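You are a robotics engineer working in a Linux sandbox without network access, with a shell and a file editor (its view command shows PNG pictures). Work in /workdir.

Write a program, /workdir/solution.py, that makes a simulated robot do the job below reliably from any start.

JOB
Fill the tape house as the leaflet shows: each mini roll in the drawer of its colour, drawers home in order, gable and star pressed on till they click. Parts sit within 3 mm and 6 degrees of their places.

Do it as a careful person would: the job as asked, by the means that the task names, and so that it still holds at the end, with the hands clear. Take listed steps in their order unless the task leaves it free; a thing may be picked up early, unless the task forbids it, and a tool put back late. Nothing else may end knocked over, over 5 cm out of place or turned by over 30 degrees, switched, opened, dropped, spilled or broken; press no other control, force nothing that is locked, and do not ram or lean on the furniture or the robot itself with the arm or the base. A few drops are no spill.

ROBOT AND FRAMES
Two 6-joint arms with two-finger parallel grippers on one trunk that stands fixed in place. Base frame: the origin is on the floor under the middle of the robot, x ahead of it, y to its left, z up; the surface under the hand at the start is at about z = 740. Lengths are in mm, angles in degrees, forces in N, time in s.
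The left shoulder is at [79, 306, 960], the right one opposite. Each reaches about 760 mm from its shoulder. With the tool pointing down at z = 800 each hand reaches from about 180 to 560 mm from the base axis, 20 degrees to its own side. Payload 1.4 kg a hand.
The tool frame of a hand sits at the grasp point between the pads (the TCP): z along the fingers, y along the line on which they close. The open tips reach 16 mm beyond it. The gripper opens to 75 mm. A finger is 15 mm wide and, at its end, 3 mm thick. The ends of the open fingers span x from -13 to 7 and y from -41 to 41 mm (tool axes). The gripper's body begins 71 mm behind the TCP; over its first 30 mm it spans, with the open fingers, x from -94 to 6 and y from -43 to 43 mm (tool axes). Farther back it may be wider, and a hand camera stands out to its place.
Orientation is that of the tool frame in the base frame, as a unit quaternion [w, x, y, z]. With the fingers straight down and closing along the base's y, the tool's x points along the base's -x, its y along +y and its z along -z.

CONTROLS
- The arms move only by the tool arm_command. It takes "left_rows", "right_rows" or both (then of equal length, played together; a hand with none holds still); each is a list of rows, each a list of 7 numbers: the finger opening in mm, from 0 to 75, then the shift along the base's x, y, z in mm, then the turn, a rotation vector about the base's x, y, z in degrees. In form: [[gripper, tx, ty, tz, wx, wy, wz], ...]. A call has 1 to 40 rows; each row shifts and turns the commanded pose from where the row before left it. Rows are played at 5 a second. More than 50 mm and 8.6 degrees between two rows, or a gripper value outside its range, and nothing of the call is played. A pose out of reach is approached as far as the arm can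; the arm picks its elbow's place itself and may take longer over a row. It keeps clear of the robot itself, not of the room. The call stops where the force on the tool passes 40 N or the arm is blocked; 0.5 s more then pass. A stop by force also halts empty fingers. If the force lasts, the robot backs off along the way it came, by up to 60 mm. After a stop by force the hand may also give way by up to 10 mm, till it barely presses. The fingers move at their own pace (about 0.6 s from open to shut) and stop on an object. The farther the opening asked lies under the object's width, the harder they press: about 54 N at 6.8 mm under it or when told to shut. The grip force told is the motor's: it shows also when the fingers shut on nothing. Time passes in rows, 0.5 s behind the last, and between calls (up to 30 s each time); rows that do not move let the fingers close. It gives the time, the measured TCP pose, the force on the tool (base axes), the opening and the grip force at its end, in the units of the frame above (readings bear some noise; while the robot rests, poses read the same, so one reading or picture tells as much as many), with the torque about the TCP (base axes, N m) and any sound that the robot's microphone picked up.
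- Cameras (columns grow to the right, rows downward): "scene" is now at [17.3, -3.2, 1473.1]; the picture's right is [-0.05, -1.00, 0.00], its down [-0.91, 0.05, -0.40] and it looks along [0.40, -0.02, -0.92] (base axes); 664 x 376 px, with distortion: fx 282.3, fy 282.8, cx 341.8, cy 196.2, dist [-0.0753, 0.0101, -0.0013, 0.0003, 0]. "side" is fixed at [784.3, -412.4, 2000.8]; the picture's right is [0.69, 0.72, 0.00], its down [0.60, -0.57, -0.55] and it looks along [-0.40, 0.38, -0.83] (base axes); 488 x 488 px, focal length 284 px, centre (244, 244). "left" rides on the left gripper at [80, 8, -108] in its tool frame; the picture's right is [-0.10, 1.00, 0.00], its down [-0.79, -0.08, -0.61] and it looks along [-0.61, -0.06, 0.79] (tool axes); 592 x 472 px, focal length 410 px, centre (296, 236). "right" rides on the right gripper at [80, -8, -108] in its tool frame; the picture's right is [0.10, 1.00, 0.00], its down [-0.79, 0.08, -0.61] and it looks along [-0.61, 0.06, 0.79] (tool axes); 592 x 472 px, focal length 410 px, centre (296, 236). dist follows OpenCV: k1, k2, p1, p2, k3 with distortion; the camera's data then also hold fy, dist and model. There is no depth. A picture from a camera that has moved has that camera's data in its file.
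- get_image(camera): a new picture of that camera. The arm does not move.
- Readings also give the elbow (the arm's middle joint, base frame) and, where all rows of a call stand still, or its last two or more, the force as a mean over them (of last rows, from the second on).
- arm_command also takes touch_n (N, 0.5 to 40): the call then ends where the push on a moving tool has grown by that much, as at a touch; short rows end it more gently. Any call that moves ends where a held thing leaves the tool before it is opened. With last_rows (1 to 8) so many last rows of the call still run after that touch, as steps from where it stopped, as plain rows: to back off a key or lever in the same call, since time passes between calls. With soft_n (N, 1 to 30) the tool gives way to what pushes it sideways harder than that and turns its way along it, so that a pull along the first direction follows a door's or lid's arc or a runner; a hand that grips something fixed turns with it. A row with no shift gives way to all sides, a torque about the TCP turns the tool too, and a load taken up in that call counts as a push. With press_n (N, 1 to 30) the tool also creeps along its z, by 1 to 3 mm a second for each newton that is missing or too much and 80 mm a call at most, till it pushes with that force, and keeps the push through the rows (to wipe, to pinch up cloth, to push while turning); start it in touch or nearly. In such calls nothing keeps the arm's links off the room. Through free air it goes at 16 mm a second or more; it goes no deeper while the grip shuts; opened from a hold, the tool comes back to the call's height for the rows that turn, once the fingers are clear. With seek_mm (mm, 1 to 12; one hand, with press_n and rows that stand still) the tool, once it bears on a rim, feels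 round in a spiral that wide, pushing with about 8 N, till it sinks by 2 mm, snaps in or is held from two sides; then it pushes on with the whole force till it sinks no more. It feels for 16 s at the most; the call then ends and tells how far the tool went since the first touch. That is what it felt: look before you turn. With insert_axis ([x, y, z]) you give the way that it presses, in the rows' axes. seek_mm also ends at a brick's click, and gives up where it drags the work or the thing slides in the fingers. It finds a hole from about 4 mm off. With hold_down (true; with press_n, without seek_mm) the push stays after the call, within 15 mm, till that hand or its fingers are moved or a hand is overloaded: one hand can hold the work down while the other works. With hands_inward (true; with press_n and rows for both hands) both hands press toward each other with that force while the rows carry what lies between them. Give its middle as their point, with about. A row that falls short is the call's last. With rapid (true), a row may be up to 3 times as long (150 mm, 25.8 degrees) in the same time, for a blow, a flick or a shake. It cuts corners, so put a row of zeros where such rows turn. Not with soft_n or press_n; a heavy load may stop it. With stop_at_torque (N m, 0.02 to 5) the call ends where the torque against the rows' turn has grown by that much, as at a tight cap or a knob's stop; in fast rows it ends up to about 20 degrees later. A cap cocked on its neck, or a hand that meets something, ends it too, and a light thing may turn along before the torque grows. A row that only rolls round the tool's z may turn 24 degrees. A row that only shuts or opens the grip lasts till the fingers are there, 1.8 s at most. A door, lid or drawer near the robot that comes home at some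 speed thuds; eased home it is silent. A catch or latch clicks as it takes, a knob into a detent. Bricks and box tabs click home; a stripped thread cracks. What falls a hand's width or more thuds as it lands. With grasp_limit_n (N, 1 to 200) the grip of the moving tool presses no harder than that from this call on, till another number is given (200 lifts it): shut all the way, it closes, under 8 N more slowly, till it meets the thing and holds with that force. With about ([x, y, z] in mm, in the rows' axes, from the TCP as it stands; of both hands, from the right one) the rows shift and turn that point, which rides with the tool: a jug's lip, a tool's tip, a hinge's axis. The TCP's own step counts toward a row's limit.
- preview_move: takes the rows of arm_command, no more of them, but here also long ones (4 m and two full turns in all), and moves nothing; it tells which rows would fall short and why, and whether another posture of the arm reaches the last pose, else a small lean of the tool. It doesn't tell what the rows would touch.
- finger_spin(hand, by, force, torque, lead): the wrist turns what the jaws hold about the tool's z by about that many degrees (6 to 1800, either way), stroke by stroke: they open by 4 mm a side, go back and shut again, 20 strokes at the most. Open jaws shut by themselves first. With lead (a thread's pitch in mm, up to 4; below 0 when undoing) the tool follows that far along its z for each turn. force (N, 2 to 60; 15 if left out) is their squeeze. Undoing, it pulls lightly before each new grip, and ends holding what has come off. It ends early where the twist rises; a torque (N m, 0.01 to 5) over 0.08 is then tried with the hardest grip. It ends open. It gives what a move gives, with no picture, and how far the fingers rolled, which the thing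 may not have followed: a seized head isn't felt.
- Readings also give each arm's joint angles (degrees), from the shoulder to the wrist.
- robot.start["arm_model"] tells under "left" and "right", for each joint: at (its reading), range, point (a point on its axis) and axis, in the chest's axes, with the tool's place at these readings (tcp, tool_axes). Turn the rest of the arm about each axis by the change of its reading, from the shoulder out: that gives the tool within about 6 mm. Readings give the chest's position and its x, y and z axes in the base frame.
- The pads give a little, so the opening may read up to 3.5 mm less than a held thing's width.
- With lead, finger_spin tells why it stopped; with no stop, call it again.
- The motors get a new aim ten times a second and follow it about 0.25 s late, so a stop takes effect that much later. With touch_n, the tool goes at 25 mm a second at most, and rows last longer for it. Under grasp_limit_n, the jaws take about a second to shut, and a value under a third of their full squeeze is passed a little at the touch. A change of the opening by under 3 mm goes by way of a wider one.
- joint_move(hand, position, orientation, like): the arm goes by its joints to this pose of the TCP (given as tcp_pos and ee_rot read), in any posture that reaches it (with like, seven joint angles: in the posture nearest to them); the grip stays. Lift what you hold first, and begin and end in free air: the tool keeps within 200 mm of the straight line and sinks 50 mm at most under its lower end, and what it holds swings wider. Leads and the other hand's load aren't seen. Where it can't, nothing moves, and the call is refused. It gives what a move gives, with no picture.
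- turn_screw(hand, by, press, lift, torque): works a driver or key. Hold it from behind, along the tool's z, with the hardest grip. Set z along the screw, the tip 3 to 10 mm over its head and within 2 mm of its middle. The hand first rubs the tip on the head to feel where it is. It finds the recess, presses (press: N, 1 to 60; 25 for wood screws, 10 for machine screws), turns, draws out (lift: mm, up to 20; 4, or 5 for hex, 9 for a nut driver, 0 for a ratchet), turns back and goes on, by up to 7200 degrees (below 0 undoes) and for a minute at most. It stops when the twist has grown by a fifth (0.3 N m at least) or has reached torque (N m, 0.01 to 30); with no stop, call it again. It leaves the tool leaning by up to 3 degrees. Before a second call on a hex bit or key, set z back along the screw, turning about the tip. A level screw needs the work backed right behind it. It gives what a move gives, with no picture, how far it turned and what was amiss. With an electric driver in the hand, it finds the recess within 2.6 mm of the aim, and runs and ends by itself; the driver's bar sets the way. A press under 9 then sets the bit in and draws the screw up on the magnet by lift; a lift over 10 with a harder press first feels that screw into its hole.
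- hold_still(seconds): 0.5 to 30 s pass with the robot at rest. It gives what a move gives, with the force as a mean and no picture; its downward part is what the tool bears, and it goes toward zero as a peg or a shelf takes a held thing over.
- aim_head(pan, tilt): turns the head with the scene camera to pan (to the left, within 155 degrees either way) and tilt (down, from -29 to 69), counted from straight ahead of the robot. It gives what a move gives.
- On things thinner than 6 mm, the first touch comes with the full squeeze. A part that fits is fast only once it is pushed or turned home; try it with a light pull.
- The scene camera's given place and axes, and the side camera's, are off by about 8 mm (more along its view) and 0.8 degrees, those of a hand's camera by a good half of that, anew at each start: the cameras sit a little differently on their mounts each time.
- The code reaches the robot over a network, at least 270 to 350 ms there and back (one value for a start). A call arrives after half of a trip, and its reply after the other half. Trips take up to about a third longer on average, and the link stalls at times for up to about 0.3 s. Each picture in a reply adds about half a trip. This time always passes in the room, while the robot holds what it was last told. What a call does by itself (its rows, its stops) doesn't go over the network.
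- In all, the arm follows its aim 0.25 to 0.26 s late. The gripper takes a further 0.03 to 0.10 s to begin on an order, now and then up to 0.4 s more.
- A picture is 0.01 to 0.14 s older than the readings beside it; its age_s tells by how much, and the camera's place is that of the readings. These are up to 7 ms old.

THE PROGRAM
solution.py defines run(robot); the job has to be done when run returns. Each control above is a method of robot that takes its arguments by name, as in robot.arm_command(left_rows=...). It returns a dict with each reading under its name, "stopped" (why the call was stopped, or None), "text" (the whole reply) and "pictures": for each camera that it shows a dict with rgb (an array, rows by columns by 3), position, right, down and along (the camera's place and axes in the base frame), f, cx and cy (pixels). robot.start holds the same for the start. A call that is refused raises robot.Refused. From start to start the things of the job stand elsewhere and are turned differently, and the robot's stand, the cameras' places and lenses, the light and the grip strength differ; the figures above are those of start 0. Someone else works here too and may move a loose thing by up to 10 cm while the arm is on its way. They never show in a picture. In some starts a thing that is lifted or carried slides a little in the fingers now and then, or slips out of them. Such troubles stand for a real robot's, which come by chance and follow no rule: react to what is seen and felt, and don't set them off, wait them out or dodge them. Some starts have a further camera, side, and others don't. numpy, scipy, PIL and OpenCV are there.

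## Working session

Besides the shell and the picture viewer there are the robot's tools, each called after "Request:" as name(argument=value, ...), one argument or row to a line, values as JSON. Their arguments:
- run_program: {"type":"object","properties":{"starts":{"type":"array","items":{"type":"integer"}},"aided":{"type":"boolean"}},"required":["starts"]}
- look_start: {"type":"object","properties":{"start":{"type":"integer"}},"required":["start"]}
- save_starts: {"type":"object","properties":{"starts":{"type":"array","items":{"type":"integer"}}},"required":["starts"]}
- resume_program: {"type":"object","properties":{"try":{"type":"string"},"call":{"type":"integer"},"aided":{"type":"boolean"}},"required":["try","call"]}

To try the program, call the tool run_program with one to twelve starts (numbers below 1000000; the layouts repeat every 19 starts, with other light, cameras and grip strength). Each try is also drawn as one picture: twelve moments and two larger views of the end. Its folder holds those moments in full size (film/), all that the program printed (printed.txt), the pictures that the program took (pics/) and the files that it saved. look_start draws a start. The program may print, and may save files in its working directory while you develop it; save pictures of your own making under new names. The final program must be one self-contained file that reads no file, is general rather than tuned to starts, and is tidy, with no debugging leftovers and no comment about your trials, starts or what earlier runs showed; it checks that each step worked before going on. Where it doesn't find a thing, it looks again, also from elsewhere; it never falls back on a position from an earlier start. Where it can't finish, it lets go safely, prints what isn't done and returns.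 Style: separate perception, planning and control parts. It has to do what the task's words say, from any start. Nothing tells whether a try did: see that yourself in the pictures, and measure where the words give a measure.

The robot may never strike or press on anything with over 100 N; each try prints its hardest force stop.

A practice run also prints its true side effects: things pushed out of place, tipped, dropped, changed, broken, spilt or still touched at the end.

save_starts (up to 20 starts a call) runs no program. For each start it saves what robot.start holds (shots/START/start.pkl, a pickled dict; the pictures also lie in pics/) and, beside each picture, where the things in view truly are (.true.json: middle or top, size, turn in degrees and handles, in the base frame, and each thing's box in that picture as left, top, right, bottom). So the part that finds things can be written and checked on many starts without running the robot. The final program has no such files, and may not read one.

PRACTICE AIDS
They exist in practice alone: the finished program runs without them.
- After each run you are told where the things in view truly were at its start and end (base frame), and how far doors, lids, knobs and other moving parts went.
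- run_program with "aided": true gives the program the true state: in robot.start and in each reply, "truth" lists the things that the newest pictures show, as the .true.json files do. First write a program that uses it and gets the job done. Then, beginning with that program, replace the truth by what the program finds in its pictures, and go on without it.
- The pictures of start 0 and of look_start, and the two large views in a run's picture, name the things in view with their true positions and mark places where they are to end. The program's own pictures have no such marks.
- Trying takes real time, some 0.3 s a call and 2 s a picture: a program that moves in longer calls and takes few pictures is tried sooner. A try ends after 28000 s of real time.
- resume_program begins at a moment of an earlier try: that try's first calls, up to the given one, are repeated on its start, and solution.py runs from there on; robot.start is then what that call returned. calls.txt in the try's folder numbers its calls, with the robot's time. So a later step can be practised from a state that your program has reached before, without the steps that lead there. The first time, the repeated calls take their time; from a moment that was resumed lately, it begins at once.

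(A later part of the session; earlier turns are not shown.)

Request:
run_program(
  starts=[141,152,153,154,155,156,157,158,161,167,168,169],
  aided=true,
)

```text
start 141: the program ran to its end; ended at 1450 s after 847 calls; force stops 0; side effects: none; picture: runs/034_start141/film.png
truly, at the start (base frame, mm): plywood house middle [428.0, -89.0, 787.0], turned 151.0 degrees; little drawer middle [509.0, -434.0, 753.0], turned 120.0 degrees; mini roll middle [457.0, 278.0, 747.0], turned 16.0 degrees; little drawer middle [549.0, 313.0, 753.0], turned -17.0 degrees; mini roll middle [765.0, -299.0, 747.0], turned -177.0 degrees; little drawer middle [502.0, -574.0, 753.0], turned 64.0 degrees; mini roll middle [647.0, 78.0, 747.0], turned 174.0 degrees; little drawer middle [316.0, 369.0, 753.0], turned -3.0 degrees; mini roll middle [591.0, -59.0, 747.0], turned 166.0 degrees; little drawer middle [641.0, -400.0, 753.0], turned -75.0 degrees; mini roll middle [757.0, -481.0, 747.0], turned -120.0 degrees; little drawer middle [617.0, -200.0, 753.0], turned -123.0 degrees; mini roll middle [443.0, 129.0, 747.0], turned 72.0 degrees; little drawer middle [412.0, 421.0, 753.0], turned 142.0 degrees; mini roll middle [636.0, -577.0, 747.0], turned 123.0 degrees; little drawer middle [368.0, -258.0, 753.0], turned -153.0 degrees
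truly, at the end (base frame, mm): plywood house middle [499.0, 13.0, 787.0], turned -91.0 degrees; little drawer middle [476.0, 92.0, 808.0], turned -91.0 degrees; little drawer middle [475.0, 40.0, 808.0], turned -91.0 degrees; little drawer middle [474.0, -13.0, 808.0], turned -91.0 degrees; little drawer middle [473.0, -66.0, 808.0], turned -91.0 degrees; little drawer middle [476.0, 92.0, 777.0], turned -91.0 degrees; little drawer middle [475.0, 40.0, 777.0], turned -91.0 degrees; little drawer middle [474.0, -13.0, 777.0], turned -91.0 degrees; little drawer middle [473.0, -66.0, 777.0], turned -91.0 degrees; gable middle [484.0, 13.0, 865.0], turned -91.0 degrees; star middle [484.0, 13.0, 928.0], turned 88.0 degrees; star block middle [541.0, -315.0, 749.0], turned -65.0 degrees
The tape house is filled, and gable and star have clicked.
calls 847 t 1449.4 cpu 94

start 152: the program ran to its end; ended at 1324 s after 766 calls; force stops 0; side effects: none; picture: runs/034_start152/film.png
truly, at the start (base frame, mm): plywood house middle [416.0, -197.0, 787.0], turned -172.0 degrees; little drawer middle [561.0, -436.0, 753.0], turned 163.0 degrees; mini roll middle [573.0, 64.0, 747.0], turned -144.0 degrees; little drawer middle [443.0, -83.0, 753.0], turned 161.0 degrees; mini roll middle [592.0, -512.0, 747.0], turned -65.0 degrees; little drawer middle [550.0, -354.0, 753.0], turned -2.0 degrees; mini roll middle [357.0, -62.0, 747.0], turned -58.0 degrees; little drawer middle [479.0, 152.0, 753.0], turned -55.0 degrees; mini roll middle [359.0, 8.0, 747.0], turned -136.0 degrees; little drawer middle [377.0, -381.0, 753.0], turned 93.0 degrees; mini roll middle [668.0, -73.0, 747.0], turned -15.0 degrees; little drawer middle [405.0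, 308.0, 753.0], turned 84.0 degrees; mini roll middle [553.0, 388.0, 747.0], turned -67.0 degrees; little drawer middle [677.0, 403.0, 753.0], turned 53.0 degrees; little drawer middle [461.0, -329.0, 753.0], turned -165.0 degrees; mini roll middle [669.0, -449.0, 747.0], turned 123.0 degrees
truly, at the end (base frame, mm): plywood house middle [481.0, 16.0, 787.0], turned -92.0 degrees; little drawer middle [459.0, 97.0, 808.0], turned -92.0 degrees; little drawer middle [457.0, 44.0, 808.0], turned -92.0 degrees; little drawer middle [455.0, -9.0, 808.0], turned -92.0 degrees; little drawer middle [453.0, -63.0, 808.0], turned -92.0 degrees; little drawer middle [459.0, 97.0, 777.0], turned -92.0 degrees; little drawer middle [458.0, 44.0, 777.0], turned -92.0 degrees; little drawer middle [456.0, -9.0, 777.0], turned -92.0 degrees; little drawer middle [454.0, -62.0, 777.0], turned -92.0 degrees; gable middle [466.0, 17.0, 865.0], turned -92.0 degrees; star middle [466.0, 17.0, 928.0], turned -92.0 degrees
The tape house is filled, and gable and star have clicked.
calls 766 t 1323.7 cpu 88

start 153: the program ran to its end; ended at 850 s after 478 calls; force stops 0; side effects: none; picture: runs/034_start153/film.png
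truly, at the start (base frame, mm): plywood house middle [538.0, -48.0, 787.0], turned -90.0 degrees; little drawer middle [443.0, -83.0, 753.0], turned -95.0 degrees; mini roll middle [496.0, 242.0, 747.0], turned 84.0 degrees; little drawer middle [450.0, 379.0, 753.0], turned 141.0 degrees; mini roll middle [409.0, -529.0, 747.0], turned 137.0 degrees; little drawer middle [753.0, -482.0, 753.0], turned -178.0 degrees; mini roll middle [351.0, -79.0, 747.0], turned 45.0 degrees; little drawer middle [533.0, 118.0, 753.0], turned -108.0 degrees; mini roll middle [578.0, 465.0, 747.0], turned -171.0 degrees; little drawer middle [291.0, -187.0, 753.0], turned 123.0 degrees; mini roll middle [586.0, -430.0, 747.0], turned 91.0 degrees; little drawer middle [668.0, -29.0, 753.0], turned -31.0 degrees; mini roll middle [368.0, 240.0, 747.0], turned -116.0 degrees; little drawer middle [376.0, 99.0, 753.0], turned 76.0 degrees; mini roll middle [667.0, -180.0, 747.0], turned 63.0 degrees; little drawer middle [376.0, -290.0, 753.0], turned -30.0 degrees
truly, at the end (base frame, mm): plywood house middle [469.0, 15.0, 787.0], turned -93.0 degrees; little drawer middle [448.0, 96.0, 808.0], turned -93.0 degrees; little drawer middle [446.0, 43.0, 808.0], turned -93.0 degrees; little drawer middle [513.0, -424.0, 770.0], turned -125.0 degrees; little drawer middle [515.0, 321.0, 753.0], turned -91.0 degrees; mini roll middle [578.0, 465.0, 747.0], turned -171.0 degrees; little drawer middle [291.0, -187.0, 753.0], turned 123.0 degrees; mini roll middle [516.0, -501.0, 747.0], turned 90.0 degrees; little drawer middle [535.0, -177.0, 753.0], turned -90.0 degrees; mini roll middle [368.0, 240.0, 747.0], turned -116.0 degrees; little drawer middle [345.0, 328.0, 753.0], turned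 180.0 degrees; mini roll middle [667.0, -180.0, 747.0], turned 63.0 degrees; little drawer middle [376.0, -290.0, 753.0], turned -30.0 degrees; mini roll middle [295.0, 224.0, 747.0], turned 44.0 degrees; gable middle [632.0, 250.0, 786.0], turned -91.0 degrees; star middle [565.0, -324.0, 782.0], turned -113.0 degrees
Could not finish the green roll and drawer, as the green drawer cannot be found.
Not done: the green roll and drawer; the yellow roll and drawer; the blue roll and drawer; the orange roll and drawer; the purple roll and drawer; the pink roll and drawer; the gable; putting the gable's rest back; the star; putting the star's block back; the last check; taking the hands away.
calls 478 t 849.5 cpu 61

start 154: the program ran to its end; ended at 1489 s after 850 calls; force stops 0; side effects: none; picture: runs/034_start154/film.png
truly, at the start (base frame, mm): plywood house middle [493.0, -89.0, 787.0], turned -90.0 degrees; little drawer middle [753.0, -357.0, 753.0], turned 167.0 degrees; mini roll middle [352.0, 157.0, 747.0], turned 130.0 degrees; little drawer middle [513.0, 98.0, 753.0], turned 73.0 degrees; mini roll middle [556.0, -425.0, 747.0], turned 24.0 degrees; little drawer middle [539.0, -305.0, 753.0], turned -44.0 degrees; mini roll middle [458.0, 399.0, 747.0], turned -55.0 degrees; little drawer middle [752.0, 283.0, 753.0], turned -164.0 degrees; mini roll middle [463.0, 288.0, 747.0], turned -58.0 degrees; little drawer middle [334.0, -389.0, 753.0], turned -37.0 degrees; mini roll middle [591.0, -82.0, 747.0], turned -48.0 degrees; little drawer middle [349.0, 19.0, 753.0], turned 64.0 degrees; mini roll middle [393.0, 92.0, 747.0], turned 29.0 degrees; little drawer middle [545.0, 323.0, 753.0], turned -34.0 degrees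; mini roll middle [306.0, -158.0, 747.0], turned 19.0 degrees; little drawer middle [603.0, -558.0, 753.0], turned -18.0 degrees
truly, at the end (base frame, mm): plywood house middle [503.0, 9.0, 787.0], turned -92.0 degrees; little drawer middle [482.0, 90.0, 808.0], turned -92.0 degrees; mini roll middle [488.0, 90.0, 807.0], turned 63.0 degrees; little drawer middle [480.0, 37.0, 808.0], turned -92.0 degrees; mini roll middle [486.0, 37.0, 807.0], turned 96.0 degrees; little drawer middle [477.0, -16.0, 808.0], turned -93.0 degrees; mini roll middle [485.0, -17.0, 807.0], turned -119.0 degrees; little drawer middle [475.0, -70.0, 808.0], turned -92.0 degrees; mini roll middle [481.0, -70.0, 807.0], turned -99.0 degrees; little drawer middle [482.0, 91.0, 777.0], turned -92.0 degrees; mini roll middle [488.0, 89.0, 775.0], turned -108.0 degrees; little drawer middle [480.0, 37.0, 777.0], turned -92.0 degrees; mini roll middle [485.0, 35.0, 775.0], turned -173.0 degrees; little drawer middle [478.0, -17.0, 777.0], turned -92.0 degrees; mini roll middle [484.0, -17.0, 775.0], turned 76.0 degrees; little drawer middle [475.0, -69.0, 777.0], turned -92.0 degrees
The tape house is filled, and gable and star have clicked.
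calls 850 t 1488.6 cpu 99

start 155: the program ran to its end; ended at 1347 s after 811 calls; force stops 0; side effects: none; picture: runs/034_start155/film.png
truly, at the start (base frame, mm): plywood house middle [440.0, 14.0, 787.0], turned 0.0 degrees; little drawer middle [598.0, -319.0, 753.0], turned 40.0 degrees; mini roll middle [475.0, 264.0, 747.0], turned 91.0 degrees; little drawer middle [526.0, 401.0, 753.0], turned 1.0 degrees; mini roll middle [447.0, -563.0, 747.0], turned -155.0 degrees; little drawer middle [385.0, -387.0, 753.0], turned -95.0 degrees; mini roll middle [647.0, 120.0, 747.0], turned -176.0 degrees; little drawer middle [307.0, 119.0, 753.0], turned 31.0 degrees; mini roll middle [415.0, 128.0, 747.0], turned -56.0 degrees; little drawer middle [574.0, -487.0, 753.0], turned 49.0 degrees; mini roll middle [623.0, -84.0, 747.0], turned -158.0 degrees; little drawer middle [753.0, 184.0, 753.0], turned -86.0 degrees; mini roll middle [534.0, 228.0, 747.0], turned 27.0 degrees; little drawer middle [270.0, 358.0, 753.0], turned -51.0 degrees; mini roll middle [694.0, -363.0, 747.0], turned -4.0 degrees; little drawer middle [329.0, -239.0, 753.0], turned -83.0 degrees
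truly, at the end (base frame, mm): plywood house middle [499.0, 28.0, 787.0], turned -90.0 degrees; little drawer middle [474.0, 108.0, 808.0], turned -90.0 degrees; little drawer middle [474.0, 55.0, 808.0], turned -90.0 degrees; little drawer middle [474.0, 2.0, 808.0], turned -90.0 degrees; little drawer middle [474.0, -52.0, 808.0], turned -90.0 degrees; little drawer middle [474.0, 108.0, 777.0], turned -90.0 degrees; little drawer middle [475.0, 54.0, 777.0], turned -90.0 degrees; mini roll middle [481.0, 53.0, 775.0], turned -52.0 degrees; little drawer middle [475.0, 2.0, 777.0], turned -90.0 degrees; little drawer middle [475.0, -51.0, 777.0], turned -90.0 degrees; gable middle [484.0, 28.0, 865.0], turned -90.0 degrees; star middle [484.0, 28.0, 928.0], turned -88.0 degrees; star block middle [588.0, -201.0, 749.0], turned -63.0 degrees
The tape house is filled, and gable and star have clicked.
calls 811 t 1346.9 cpu 84

start 156: the program ran to its end; ended at 1404 s after 805 calls; force stops 0; side effects: none; picture: runs/034_start156/film.png
truly, at the start (base frame, mm): plywood house middle [579.0, -65.0, 787.0], turned 90.0 degrees; little drawer middle [385.0, -474.0, 753.0], turned 106.0 degrees; mini roll middle [390.0, 217.0, 747.0], turned -168.0 degrees; little drawer middle [437.0, 437.0, 753.0], turned -78.0 degrees; mini roll middle [436.0, -344.0, 747.0], turned 136.0 degrees; little drawer middle [673.0, -372.0, 753.0], turned 120.0 degrees; mini roll middle [506.0, 338.0, 747.0], turned 94.0 degrees; little drawer middle [522.0, 262.0, 753.0], turned -128.0 degrees; mini roll middle [431.0, 115.0, 747.0], turned -160.0 degrees; little drawer middle [490.0, -482.0, 753.0], turned -111.0 degrees; mini roll middle [532.0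, -248.0, 747.0], turned 176.0 degrees; little drawer middle [426.0, -15.0, 753.0], turned -118.0 degrees; mini roll middle [341.0, 280.0, 747.0], turned -14.0 degrees; little drawer middle [513.0, 125.0, 753.0], turned 177.0 degrees; mini roll middle [707.0, -492.0, 747.0], turned -5.0 degrees; little drawer middle [427.0, -251.0, 753.0], turned 112.0 degrees
truly, at the end (base frame, mm): plywood house middle [490.0, 18.0, 787.0], turned -91.0 degrees; little drawer middle [467.0, 98.0, 808.0], turned -91.0 degrees; little drawer middle [466.0, 45.0, 808.0], turned -91.0 degrees; little drawer middle [465.0, -8.0, 808.0], turned -91.0 degrees; mini roll middle [471.0, -9.0, 807.0], turned 113.0 degrees; little drawer middle [464.0, -61.0, 808.0], turned -91.0 degrees; little drawer middle [467.0, 98.0, 777.0], turned -91.0 degrees; little drawer middle [466.0, 45.0, 777.0], turned -91.0 degrees; little drawer middle [465.0, -8.0, 777.0], turned -91.0 degrees; little drawer middle [464.0, -61.0, 777.0], turned -91.0 degrees; gable middle [475.0, 19.0, 865.0], turned -91.0 degrees; star middle [475.0, 19.0, 928.0], turned -91.0 degrees
The tape house is filled, and gable and star have clicked.
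calls 805 t 1404.2 cpu 85

start 157: the program ran to its end; ended at 1494 s after 912 calls; force stops 0; side effects: none; picture: runs/034_start157/film.png
truly, at the start (base frame, mm): plywood house middle [551.0, -44.0, 787.0], turned -84.0 degrees; little drawer middle [674.0, -507.0, 753.0], turned 115.0 degrees; mini roll middle [309.0, 247.0, 747.0], turned 150.0 degrees; little drawer middle [443.0, 11.0, 753.0], turned -28.0 degrees; mini roll middle [464.0, -282.0, 747.0], turned -57.0 degrees; little drawer middle [586.0, -479.0, 753.0], turned 83.0 degrees; mini roll middle [585.0, 124.0, 747.0], turned -120.0 degrees; little drawer middle [520.0, 281.0, 753.0], turned 20.0 degrees; mini roll middle [335.0, 172.0, 747.0], turned -49.0 degrees; little drawer middle [431.0, -512.0, 753.0], turned -86.0 degrees; mini roll middle [554.0, -398.0, 747.0], turned -133.0 degrees; little drawer middle [303.0, 64.0, 753.0], turned -123.0 degrees; mini roll middle [395.0, 358.0, 747.0], turned -127.0 degrees; little drawer middle [490.0, 170.0, 753.0], turned -150.0 degrees; mini roll middle [625.0, -401.0, 747.0], turned -160.0 degrees; little drawer middle [480.0, -399.0, 753.0], turned 92.0 degrees
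truly, at the end (base frame, mm): plywood house middle [496.0, 0.0, 787.0], turned -92.0 degrees; little drawer middle [475.0, 80.0, 808.0], turned -92.0 degrees; little drawer middle [473.0, 28.0, 808.0], turned -92.0 degrees; little drawer middle [471.0, -25.0, 808.0], turned -92.0 degrees; little drawer middle [468.0, -78.0, 808.0], turned -92.0 degrees; little drawer middle [475.0, 82.0, 777.0], turned -92.0 degrees; little drawer middle [473.0, 28.0, 777.0], turned -92.0 degrees; mini roll middle [478.0, 27.0, 775.0], turned 169.0 degrees; little drawer middle [471.0, -25.0, 777.0], turned -93.0 degrees; little drawer middle [468.0, -79.0, 777.0], turned -92.0 degrees; gable middle [481.0, 1.0, 865.0], turned -93.0 degrees; star middle [481.0, 1.0, 928.0], turned -93.0 degrees
The tape house is filled, and gable and star have clicked.
calls 912 t 1493.6 cpu 90

start 158: the program ran to its end; ended at 1771 s after 1040 calls; force stops 0; side effects: none; picture: runs/034_start158/film.png
truly, at the start (base frame, mm): plywood house middle [456.0, 120.0, 787.0], turned 27.0 degrees; little drawer middle [591.0, -156.0, 753.0], turned -101.0 degrees; mini roll middle [459.0, 560.0, 747.0], turned 23.0 degrees; little drawer middle [703.0, 85.0, 753.0], turned -7.0 degrees; mini roll middle [409.0, -38.0, 747.0], turned 99.0 degrees; little drawer middle [507.0, -57.0, 753.0], turned -106.0 degrees; mini roll middle [582.0, 613.0, 747.0], turned -87.0 degrees; little drawer middle [434.0, 425.0, 753.0], turned -102.0 degrees; mini roll middle [624.0, 112.0, 747.0], turned 6.0 degrees; little drawer middle [691.0, -267.0, 753.0], turned 142.0 degrees; mini roll middle [345.0, -107.0, 747.0], turned -68.0 degrees; little drawer middle [593.0, 281.0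, 753.0], turned 89.0 degrees; mini roll middle [466.0, 349.0, 747.0], turned 36.0 degrees; little drawer middle [323.0, 270.0, 753.0], turned -165.0 degrees; mini roll middle [402.0, -231.0, 747.0], turned -27.0 degrees; little drawer middle [320.0, -274.0, 753.0], turned 34.0 degrees
truly, at the end (base frame, mm): plywood house middle [453.0, 18.0, 787.0], turned -87.0 degrees; little drawer middle [424.0, 95.0, 808.0], turned -87.0 degrees; mini roll middle [431.0, 96.0, 807.0], turned -78.0 degrees; little drawer middle [427.0, 42.0, 808.0], turned -87.0 degrees; little drawer middle [430.0, -11.0, 808.0], turned -87.0 degrees; mini roll middle [436.0, -12.0, 807.0], turned 155.0 degrees; little drawer middle [433.0, -64.0, 808.0], turned -87.0 degrees; little drawer middle [424.0, 95.0, 777.0], turned -87.0 degrees; little drawer middle [427.0, 42.0, 777.0], turned -87.0 degrees; mini roll middle [434.0, 42.0, 775.0], turned -24.0 degrees; little drawer middle [430.0, -11.0, 777.0], turned -87.0 degrees; little drawer middle [433.0, -64.0, 777.0], turned -87.0 degrees; gable middle [438.0, 17.0, 865.0], turned -87.0 degrees; star middle [438.0, 17.0, 928.0], turned -88.0 degrees
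The tape house is filled, and gable and star have clicked.
calls 1040 t 1770.6 cpu 135

start 161: the program ran to its end; ended at 1362 s after 775 calls; force stops 0; side effects: none; picture: runs/034_start161/film.png
truly, at the start (base frame, mm): plywood house middle [425.0, -76.0, 787.0], turned -179.0 degrees; little drawer middle [516.0, -343.0, 753.0], turned -151.0 degrees; mini roll middle [384.0, 83.0, 747.0], turned 99.0 degrees; little drawer middle [556.0, 63.0, 753.0], turned 81.0 degrees; mini roll middle [441.0, -490.0, 747.0], turned 18.0 degrees; little drawer middle [625.0, -263.0, 753.0], turned 172.0 degrees; mini roll middle [624.0, -64.0, 747.0], turned 30.0 degrees; little drawer middle [517.0, 268.0, 753.0], turned -73.0 degrees; mini roll middle [406.0, 152.0, 747.0], turned 57.0 degrees; little drawer middle [668.0, -503.0, 753.0], turned 40.0 degrees; mini roll middle [372.0, -245.0, 747.0], turned 150.0 degrees; little drawer middle [311.0, 210.0, 753.0], turned -23.0 degrees; mini roll middle [404.0, 447.0, 747.0], turned -91.0 degrees; little drawer middle [773.0, 218.0, 753.0], turned -80.0 degrees; mini roll middle [456.0, -177.0, 747.0], turned 38.0 degrees; little drawer middle [294.0, -370.0, 753.0], turned 144.0 degrees
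truly, at the end (base frame, mm): plywood house middle [501.0, 11.0, 787.0], turned -91.0 degrees; little drawer middle [477.0, 90.0, 808.0], turned -91.0 degrees; little drawer middle [476.0, 37.0, 808.0], turned -91.0 degrees; mini roll middle [482.0, 37.0, 807.0], turned 99.0 degrees; little drawer middle [475.0, -16.0, 808.0], turned -91.0 degrees; mini roll middle [482.0, -16.0, 807.0], turned 50.0 degrees; little drawer middle [475.0, -68.0, 808.0], turned -91.0 degrees; little drawer middle [477.0, 90.0, 777.0], turned -91.0 degrees; little drawer middle [477.0, 38.0, 777.0], turned -91.0 degrees; mini roll middle [482.0, 37.0, 775.0], turned 169.0 degrees; little drawer middle [476.0, -16.0, 777.0], turned -91.0 degrees; mini roll middle [482.0, -17.0, 775.0], turned 53.0 degrees; little drawer middle [475.0, -69.0, 777.0], turned -91.0 degrees; mini roll middle [480.0, -69.0, 775.0], turned 109.0 degrees; gable middle [486.0, 11.0, 865.0], turned -91.0 degrees; star middle [486.0, 11.0, 928.0], turned -90.0 degrees
The tape house is filled, and gable and star have clicked.
calls 775 t 1361.7 cpu 84

start 167: the program ran to its end; ended at 1727 s after 991 calls; force stops 0; side effects: none; picture: runs/034_start167/film.png
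truly, at the start (base frame, mm): plywood house middle [362.0, -35.0, 787.0], turned 118.0 degrees; little drawer middle [555.0, -252.0, 753.0], turned 80.0 degrees; mini roll middle [563.0, 60.0, 747.0], turned 4.0 degrees; little drawer middle [644.0, -34.0, 753.0], turned 41.0 degrees; mini roll middle [617.0, -123.0, 747.0], turned 92.0 degrees; little drawer middle [523.0, -149.0, 753.0], turned -125.0 degrees; mini roll middle [406.0, 327.0, 747.0], turned -19.0 degrees; little drawer middle [787.0, 224.0, 753.0], turned 106.0 degrees; mini roll middle [755.0, 312.0, 747.0], turned 133.0 degrees; little drawer middle [299.0, -453.0, 753.0], turned 76.0 degrees; mini roll middle [501.0, -70.0, 747.0], turned -133.0 degrees; little drawer middle [490.0, 135.0, 753.0], turned -10.0 degrees; mini roll middle [349.0, 140.0, 747.0], turned -42.0 degrees; little drawer middle [327.0, 283.0, 753.0], turned -172.0 degrees; mini roll middle [445.0, -228.0, 747.0], turned -45.0 degrees; little drawer middle [346.0, -237.0, 753.0], turned 44.0 degrees
truly, at the end (base frame, mm): plywood house middle [488.0, 21.0, 787.0], turned -90.0 degrees; little drawer middle [463.0, 100.0, 808.0], turned -90.0 degrees; little drawer middle [463.0, 48.0, 808.0], turned -90.0 degrees; little drawer middle [463.0, -6.0, 808.0], turned -90.0 degrees; little drawer middle [463.0, -58.0, 808.0], turned -90.0 degrees; mini roll middle [468.0, -58.0, 807.0], turned 41.0 degrees; little drawer middle [463.0, 101.0, 777.0], turned -90.0 degrees; little drawer middle [464.0, 47.0, 777.0], turned -90.0 degrees; little drawer middle [464.0, -6.0, 777.0], turned -90.0 degrees; little drawer middle [464.0, -59.0, 777.0], turned -90.0 degrees; gable middle [473.0, 21.0, 865.0], turned -90.0 degrees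; star middle [473.0, 21.0, 928.0], turned 89.0 degrees; star block middle [555.0, -354.0, 749.0], turned -74.0 degrees
The tape house is filled, and gable and star have clicked.
calls 991 t 1726.9 cpu 101

start 168: the program ran to its end; ended at 1309 s after 750 calls; force stops 0; side effects: none; picture: runs/034_start168/film.png
truly, at the start (base frame, mm): plywood house middle [533.0, 36.0, 787.0], turned -90.0 degrees; little drawer middle [421.0, -328.0, 753.0], turned -132.0 degrees; mini roll middle [286.0, 476.0, 747.0], turned -157.0 degrees; little drawer middle [299.0, 142.0, 753.0], turned -161.0 degrees; mini roll middle [433.0, -143.0, 747.0], turned -153.0 degrees; little drawer middle [394.0, -468.0, 753.0], turned -107.0 degrees; mini roll middle [434.0, 137.0, 747.0], turned -175.0 degrees; little drawer middle [661.0, 6.0, 753.0], turned 138.0 degrees; mini roll middle [407.0, 71.0, 747.0], turned -125.0 degrees; little drawer middle [546.0, -438.0, 753.0], turned -167.0 degrees; mini roll middle [680.0, 151.0, 747.0], turned 25.0 degrees; little drawer middle [364.0, 368.0, 753.0], turned -92.0 degrees; mini roll middle [725.0, 265.0, 747.0], turned 125.0 degrees; little drawer middle [475.0, 440.0, 753.0], turned 60.0 degrees; mini roll middle [659.0, -183.0, 747.0], turned 6.0 degrees; little drawer middle [666.0, -263.0, 753.0], turned 158.0 degrees
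truly, at the end (base frame, mm): plywood house middle [520.0, 15.0, 787.0], turned -90.0 degrees; little drawer middle [494.0, 94.0, 808.0], turned -89.0 degrees; mini roll middle [500.0, 93.0, 807.0], turned 123.0 degrees; little drawer middle [495.0, 41.0, 808.0], turned -89.0 degrees; mini roll middle [501.0, 41.0, 807.0], turned -112.0 degrees; little drawer middle [496.0, -11.0, 808.0], turned -90.0 degrees; mini roll middle [503.0, -11.0, 807.0], turned 146.0 degrees; little drawer middle [495.0, -65.0, 808.0], turned -90.0 degrees; mini roll middle [501.0, -65.0, 807.0], turned -142.0 degrees; little drawer middle [495.0, 94.0, 777.0], turned -89.0 degrees; mini roll middle [501.0, 96.0, 775.0], turned 10.0 degrees; little drawer middle [495.0, 41.0, 777.0], turned -90.0 degrees; mini roll middle [501.0, 42.0, 775.0], turned 87.0 degrees; little drawer middle [496.0, -12.0, 777.0], turned -90.0 degrees; mini roll middle [501.0, -12.0, 775.0], turned 46.0 degrees; little drawer middle [496.0, -66.0, 777.0], turned -90.0 degrees
The tape house is filled, and gable and star have clicked.
calls 750 t 1309.3 cpu 80

start 169: the program ran to its end; ended at 1611 s after 958 calls; force stops 0; side effects: none; picture: runs/034_start169/film.png
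truly, at the start (base frame, mm): plywood house middle [542.0, 83.0, 787.0], turned -95.0 degrees; little drawer middle [515.0, -355.0, 753.0], turned 24.0 degrees; mini roll middle [499.0, 313.0, 747.0], turned -69.0 degrees; little drawer middle [378.0, 78.0, 753.0], turned 157.0 degrees; mini roll middle [308.0, -169.0, 747.0], turned -157.0 degrees; little drawer middle [566.0, -98.0, 753.0], turned 155.0 degrees; mini roll middle [268.0, 124.0, 747.0], turned -177.0 degrees; little drawer middle [377.0, 314.0, 753.0], turned -54.0 degrees; mini roll middle [563.0, 276.0, 747.0], turned 105.0 degrees; little drawer middle [567.0, -456.0, 753.0], turned 111.0 degrees; mini roll middle [425.0, -86.0, 747.0], turned 113.0 degrees; little drawer middle [665.0, 95.0, 753.0], turned -179.0 degrees; mini roll middle [460.0, 398.0, 747.0], turned 92.0 degrees; little drawer middle [801.0, 296.0, 753.0], turned -29.0 degrees; mini roll middle [713.0, -281.0, 747.0], turned 56.0 degrees; little drawer middle [623.0, -206.0, 753.0], turned 67.0 degrees
truly, at the end (base frame, mm): plywood house middle [509.0, 17.0, 787.0], turned -91.0 degrees; little drawer middle [486.0, 97.0, 808.0], turned -91.0 degrees; little drawer middle [485.0, 44.0, 808.0], turned -91.0 degrees; little drawer middle [484.0, -9.0, 808.0], turned -91.0 degrees; little drawer middle [483.0, -62.0, 808.0], turned -91.0 degrees; little drawer middle [486.0, 98.0, 777.0], turned -91.0 degrees; little drawer middle [485.0, 44.0, 777.0], turned -91.0 degrees; little drawer middle [484.0, -9.0, 777.0], turned -91.0 degrees; little drawer middle [484.0, -63.0, 777.0], turned -91.0 degrees; gable middle [494.0, 18.0, 865.0], turned -91.0 degrees; star middle [494.0, 18.0, 928.0], turned -92.0 degrees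; star block middle [599.0, -305.0, 749.0], turned -112.0 degrees
The tape house is filled, and gable and star have clicked.
calls 958 t 1611.3 cpu 104
```

```bash
cd /workdir/dev; python3 r9.py 034 | cut -c1-220; grep -n '!!' ../runs/034_*/notes.txt | cut -c18-170; grep -n "stow green" -A48 ../runs/034_start153/notes.txt | cut -c1-170 | head -75
```

```text
141 D -1 -1 -1 -1 -1 -1 -1 -1 R 0.2,-1.2 -0.0,0.3 0.1,-1.8 0.8,1.2 -1.0,0.5 -1.0,-0.1 -1.0,-0.9 -0.0,0.1
152 D -1 -2 -2 -2 -1 -1 -1 -1 R -0.0,0.4 -0.4,0.3 1.7,-0.7 -0.4,-0.8 0.8,1.2 0.3,0.2 -0.0,0.2 -3.0,0.1*
153 D -2 -1 . . . . . . R 1.0,-0.7 -0.1,1.3 . . . . . .
154 D -0 -1 -2 -2 -0 -1 -1 -2 R 0.1,0.7 0.5,1.1 1.8,-0.1 0.2,-0.4 0.3,-1.1 -0.4,-1.6 -0.0,0.2 .
155 D -2 -2 -2 -2 -2 -1 -1 -1 R -0.9,0.5 -1.2,1.0 0.2,-1.8 1.5,-1.0 0.0,0.1 0.6,-1.0 -0.9,1.0 .
156 D -1 -1 -1 -1 -1 -1 -1 -0 R -0.7,-2.0 -0.3,1.2 0.0,-0.8 -0.3,1.1 -0.8,0.6 -0.7,-1.9 -0.4,1.1 .
157 D -0 -1 -1 -2 -0 -1 -1 -2 R -0.9,-1.8 -1.3,0.2 -0.0,0.3 1.3,-0.6 -1.1,1.7 -0.8,-0.8 0.0,0.2 .
158 D -2 -1 -1 -1 -1 -1 -1 -1 R 0.9,0.6 1.2,-0.8 -0.3,-2.1 1.2,1.0 -0.7,0.1 0.4,-0.8 0.0,1.0 -1.0,1.1
161 D -2 -2 -2 -1 -2 -1 -1 -1 R -0.7,0.2 -0.1,0.0 0.2,-0.0 -0.0,0.8 0.5,0.1 -0.4,-0.9 0.4,-0.9 .
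167 D -2 -2 -2 -2 -1 -1 -1 -1 R -0.6,-1.7 1.0,1.7 2.7,0.1* -0.6,-0.1 1.2,1.0 1.0,0.2 0.0,0.0 .
168 D -3 -2 -1 -1 -2 -2 -1 -1 R -0.1,-1.0 0.2,-0.3 1.0,0.4 -0.8,0.3 0.4,1.6 -0.3,1.0 -1.0,-0.3 .
169 D -1 -1 -1 -1 -1 -1 -1 -0 R 2.1,0.1 1.5,1.1 2.0,1.1 -0.1,-0.1 2.0,1.1 0.2,1.1 0.3,1.1 1.0,0.1
141/notes.txt:399:[407 715] !! a pose is out of reach
152/notes.txt:376:[376 661] !! the blue roll does not show where it should
152/notes.txt:441:[434 762] !! the orange drawer has moved
153/notes.txt:342:[354 607] !! the right arm stopped: stopped in row 8 (right hand): the held thing left the tool; the commanded pose is now the measured
153/notes.txt:344:[386 674] !! the green drawer cannot be found
153/notes.txt:346:[414 722] !! the green drawer cannot be found
153/notes.txt:348:[445 780] !! the green drawer cannot be found
153/notes.txt:350:[476 844] !! the green drawer cannot be found
154/notes.txt:124:[140 241] !! the house does not show where it should
154/notes.txt:357:[368 654] !! the green drawer has moved in the fingers
155/notes.txt:22:[29 52] !! the orange drawer has moved
155/notes.txt:789:[773 1281] !! the star does not click home
157/notes.txt:111:[115 188] !! the house has moved
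157/notes.txt:885:[865 1416] !! the star does not click home
158/notes.txt:70:[109 187] !! the white roll does not show where it should
158/notes.txt:227:[265 446] !! the house does not show where it should
158/notes.txt:233:[273 457] !! the white drawer does not show where it should
158/notes.txt:257:[317 549] !! the white drawer does not show where it should
167/notes.txt:389:[414 738] !! the green roll has moved
168/notes.txt:367:[364 644] !! a pose is out of reach
169/notes.txt:243:[250 426] !! the red drawer has moved in the fingers
169/notes.txt:354:[357 592] !! the white drawer has moved in the fingers
169/notes.txt:585:[571 951] !! the blue drawer has moved in the fingers
316:[329 566] stow green
317-[329 566] pick right green roll Grasp(w35 tilt0)
318-[331 572]    see green roll 0.62/1.00 m0
319-[332 574]    str err [ 0.7  0.2  0.1 -0.2 -0.2 -0.2] w55.3 
320-[333 574]    see green roll 0.67/1.00 m0
321-[333 574] clasp right green roll Grasp(w35 tilt0)
322-[335 578]    str err [-0.8  0.2  0.4  0.   0.3 -0. ] w33.9 
323-[336 578]    see green roll 0.65/0.93 m0 [ 0.1 -0.5  2.8  0.1  0.   0. ]
324-[336 578] drop_in right green drawer
325-[338 582]    see green drawer 0.66/0.71 m0 green roll 0.64/0.93 m0 [ 0.1 -0.3  3.1  0.3  0.   0. ]
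326-[339 584]    str err [-1.  -0.1 -0.4  0.2  0.2 -0. ] w33.9 
327-[340 584]    see green drawer 0.63/0.66 m0 green roll 0.63/0.93 m0 [ 0.1 -0.3  3.2  0.3  0.  -0. ]
328-[340 584] release right
329-[342 588]    str err [ 1.  -0.5  1.5 -0.1 -0.2 -0. ] w49.9 
330-[343 588]    see green drawer 0.68/0.97 m0 green roll 0.64/0.90 m0 [-0.5  0.1  0.1 -0.   0.   0. ]
331-[343 588]    off_aim [-0.5  0.1]
332-[343 588] pick right green drawer Grasp(w48 tilt33)
333-[345 592]    see green drawer 0.64/0.92 m0
334-[346 595]    str err [-1.7  0.5 -1.1  0.   0.5 -0.1] w67.8 
335-[347 595]    see green drawer 0.60/1.00 m0
336-[348 597]    nudge [-2.5 -0.7 -1.9] -> [-1.5 -0.2 -1.5] J [1, 2, 3, 4, 5, 6]
337-[349 597]    see green drawer 0.59/1.00 m0
338-[349 597] clasp right green drawer Grasp(w48 tilt33)
339-[352 603]    str err [-1.5  0.3 -0.3  0.1  0.3  0. ] w47.8 
340-[353 603]    see green drawer 0.46/0.93 m0 [-1.3  0.1 -0.3  0.   0.8 -0. ]
341-[353 603] approach
342-[354 607] !! the right arm stopped: stopped in row 8 (right hand): the held thing left the tool; the commanded pose is now the measured one
343-[355 608] find green drawer
344-[386 674] !! the green drawer cannot be found
345-[386 674] find green drawer
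346-[414 722] !! the green drawer cannot be found
347-[414 722] find green drawer
348-[445 780] !! the green drawer cannot be found
349-[445 780] find green drawer
350-[476 844] !! the green drawer cannot be found
351-[476 844] GIVE UP 
```

```bash
cd /workdir/dev; python3 r13.py 034 | head -1; python3 r14.py | cut -c1-200; python3 r15.py
```

```text
81 before [1.64 0.06] [0.87 1.01] after [0.06 0.1 ] [0.93 0.95] shift [-1.59  0.04] [0.68 0.54] house [ 1.6 -0. ] [1.32 0.41]
81 est [-0.09  0.02] [0.6  0.61] after-est [0.14 0.08] [0.79 0.74] before-est [1.73 0.04] [0.64 0.79]
left 50 [ 0.23 -0.  ] [0.85 0.76] E [-0.11  0.07] [0.63 0.62]
right 31 [0.01 0.21] [0.66 0.69] E [-0.05 -0.06] [0.55 0.57]
upper 44 [ 0.23 -0.03] [0.83 0.77] E [-0.08  0.03] [0.59 0.61]
lower 37 [0.04 0.2 ] [0.73 0.68] E [-0.1   0.01] [0.61 0.6 ]
centred 21 [ 0.26 -0.07] [0.86 0.67] E [-0.22  0.13] [0.76 0.75]
seen later 0.0 centrings [60 15  4  0  1  0  1]
[array([0.84, 0.13]), array([0.99, 0.08])]
034_start152 642 l 7 est [-1.3 -0.1] 0 None bef [-0.   0.2] aft [-3.   0.1] (1, 1)
est       81 L [0. 0.] R [0. 0.] std [0. 0.]
clasp     81 L [0.29 0.08] R [ 0.25 -0.2 ] std [0.74 0.55]
lifted    81 L [0.26 0.02] R [0.25 0.04] std [0.66 0.76]
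approach  81 L [ 0.24 -0.13] R [0.36 0.2 ] std [0.63 0.8 ]
nosed     81 L [ 0.35 -0.06] R [0.25 0.15] std [0.67 0.75]
lodged    81 L [0.48 0.01] R [0.21 0.02] std [0.7  0.67]
glide1    81 L [0.38 0.  ] R [0.29 0.02] std [0.73 0.76]
glide2    80 L [ 0.27 -0.05] R [0.29 0.13] std [0.68 0.81]
before    81 L [ 0.24 -0.04] R [0.21 0.18] std [0.64 0.79]
after     81 L [ 0.23 -0.  ] R [0.01 0.21] std [0.79 0.74]
```

```bash
cd /workdir; wc -l dev/src/*.py; cat dev/mk.sh; cat dev/e; ls runs | tail -15
```

```text
    14 dev/src/00_head.py
   226 dev/src/10_geometry.py
   117 dev/src/20_shapes.py
   185 dev/src/30_kinematics.py
   324 dev/src/40_vision.py
   140 dev/src/45_estimate.py
   340 dev/src/50_world.py
   212 dev/src/60_routes.py
   365 dev/src/64_moves.py
   242 dev/src/66_steps.py
   225 dev/src/70_control.py
   414 dev/src/75_skills.py
    83 dev/src/80_survey.py
   274 dev/src/85_job.py
  3161 total
cd /workdir; (for f in dev/src/*.py; do cat $f; echo; echo; done; for f in rec.py "$@"; do cat dev/$f; done) > solution.py; python3 -c "import solution" && rm -rf __pycache__
#!/bin/sh
# apply an edit script from stdin
cd /workdir/dev; (echo "from ed import *"; cat) | python3 -
032_start150
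032_start151
033_start144
034_start141
034_start152
034_start153
034_start154
034_start155
034_start156
034_start157
034_start158
034_start161
034_start167
034_start168
034_start169
```

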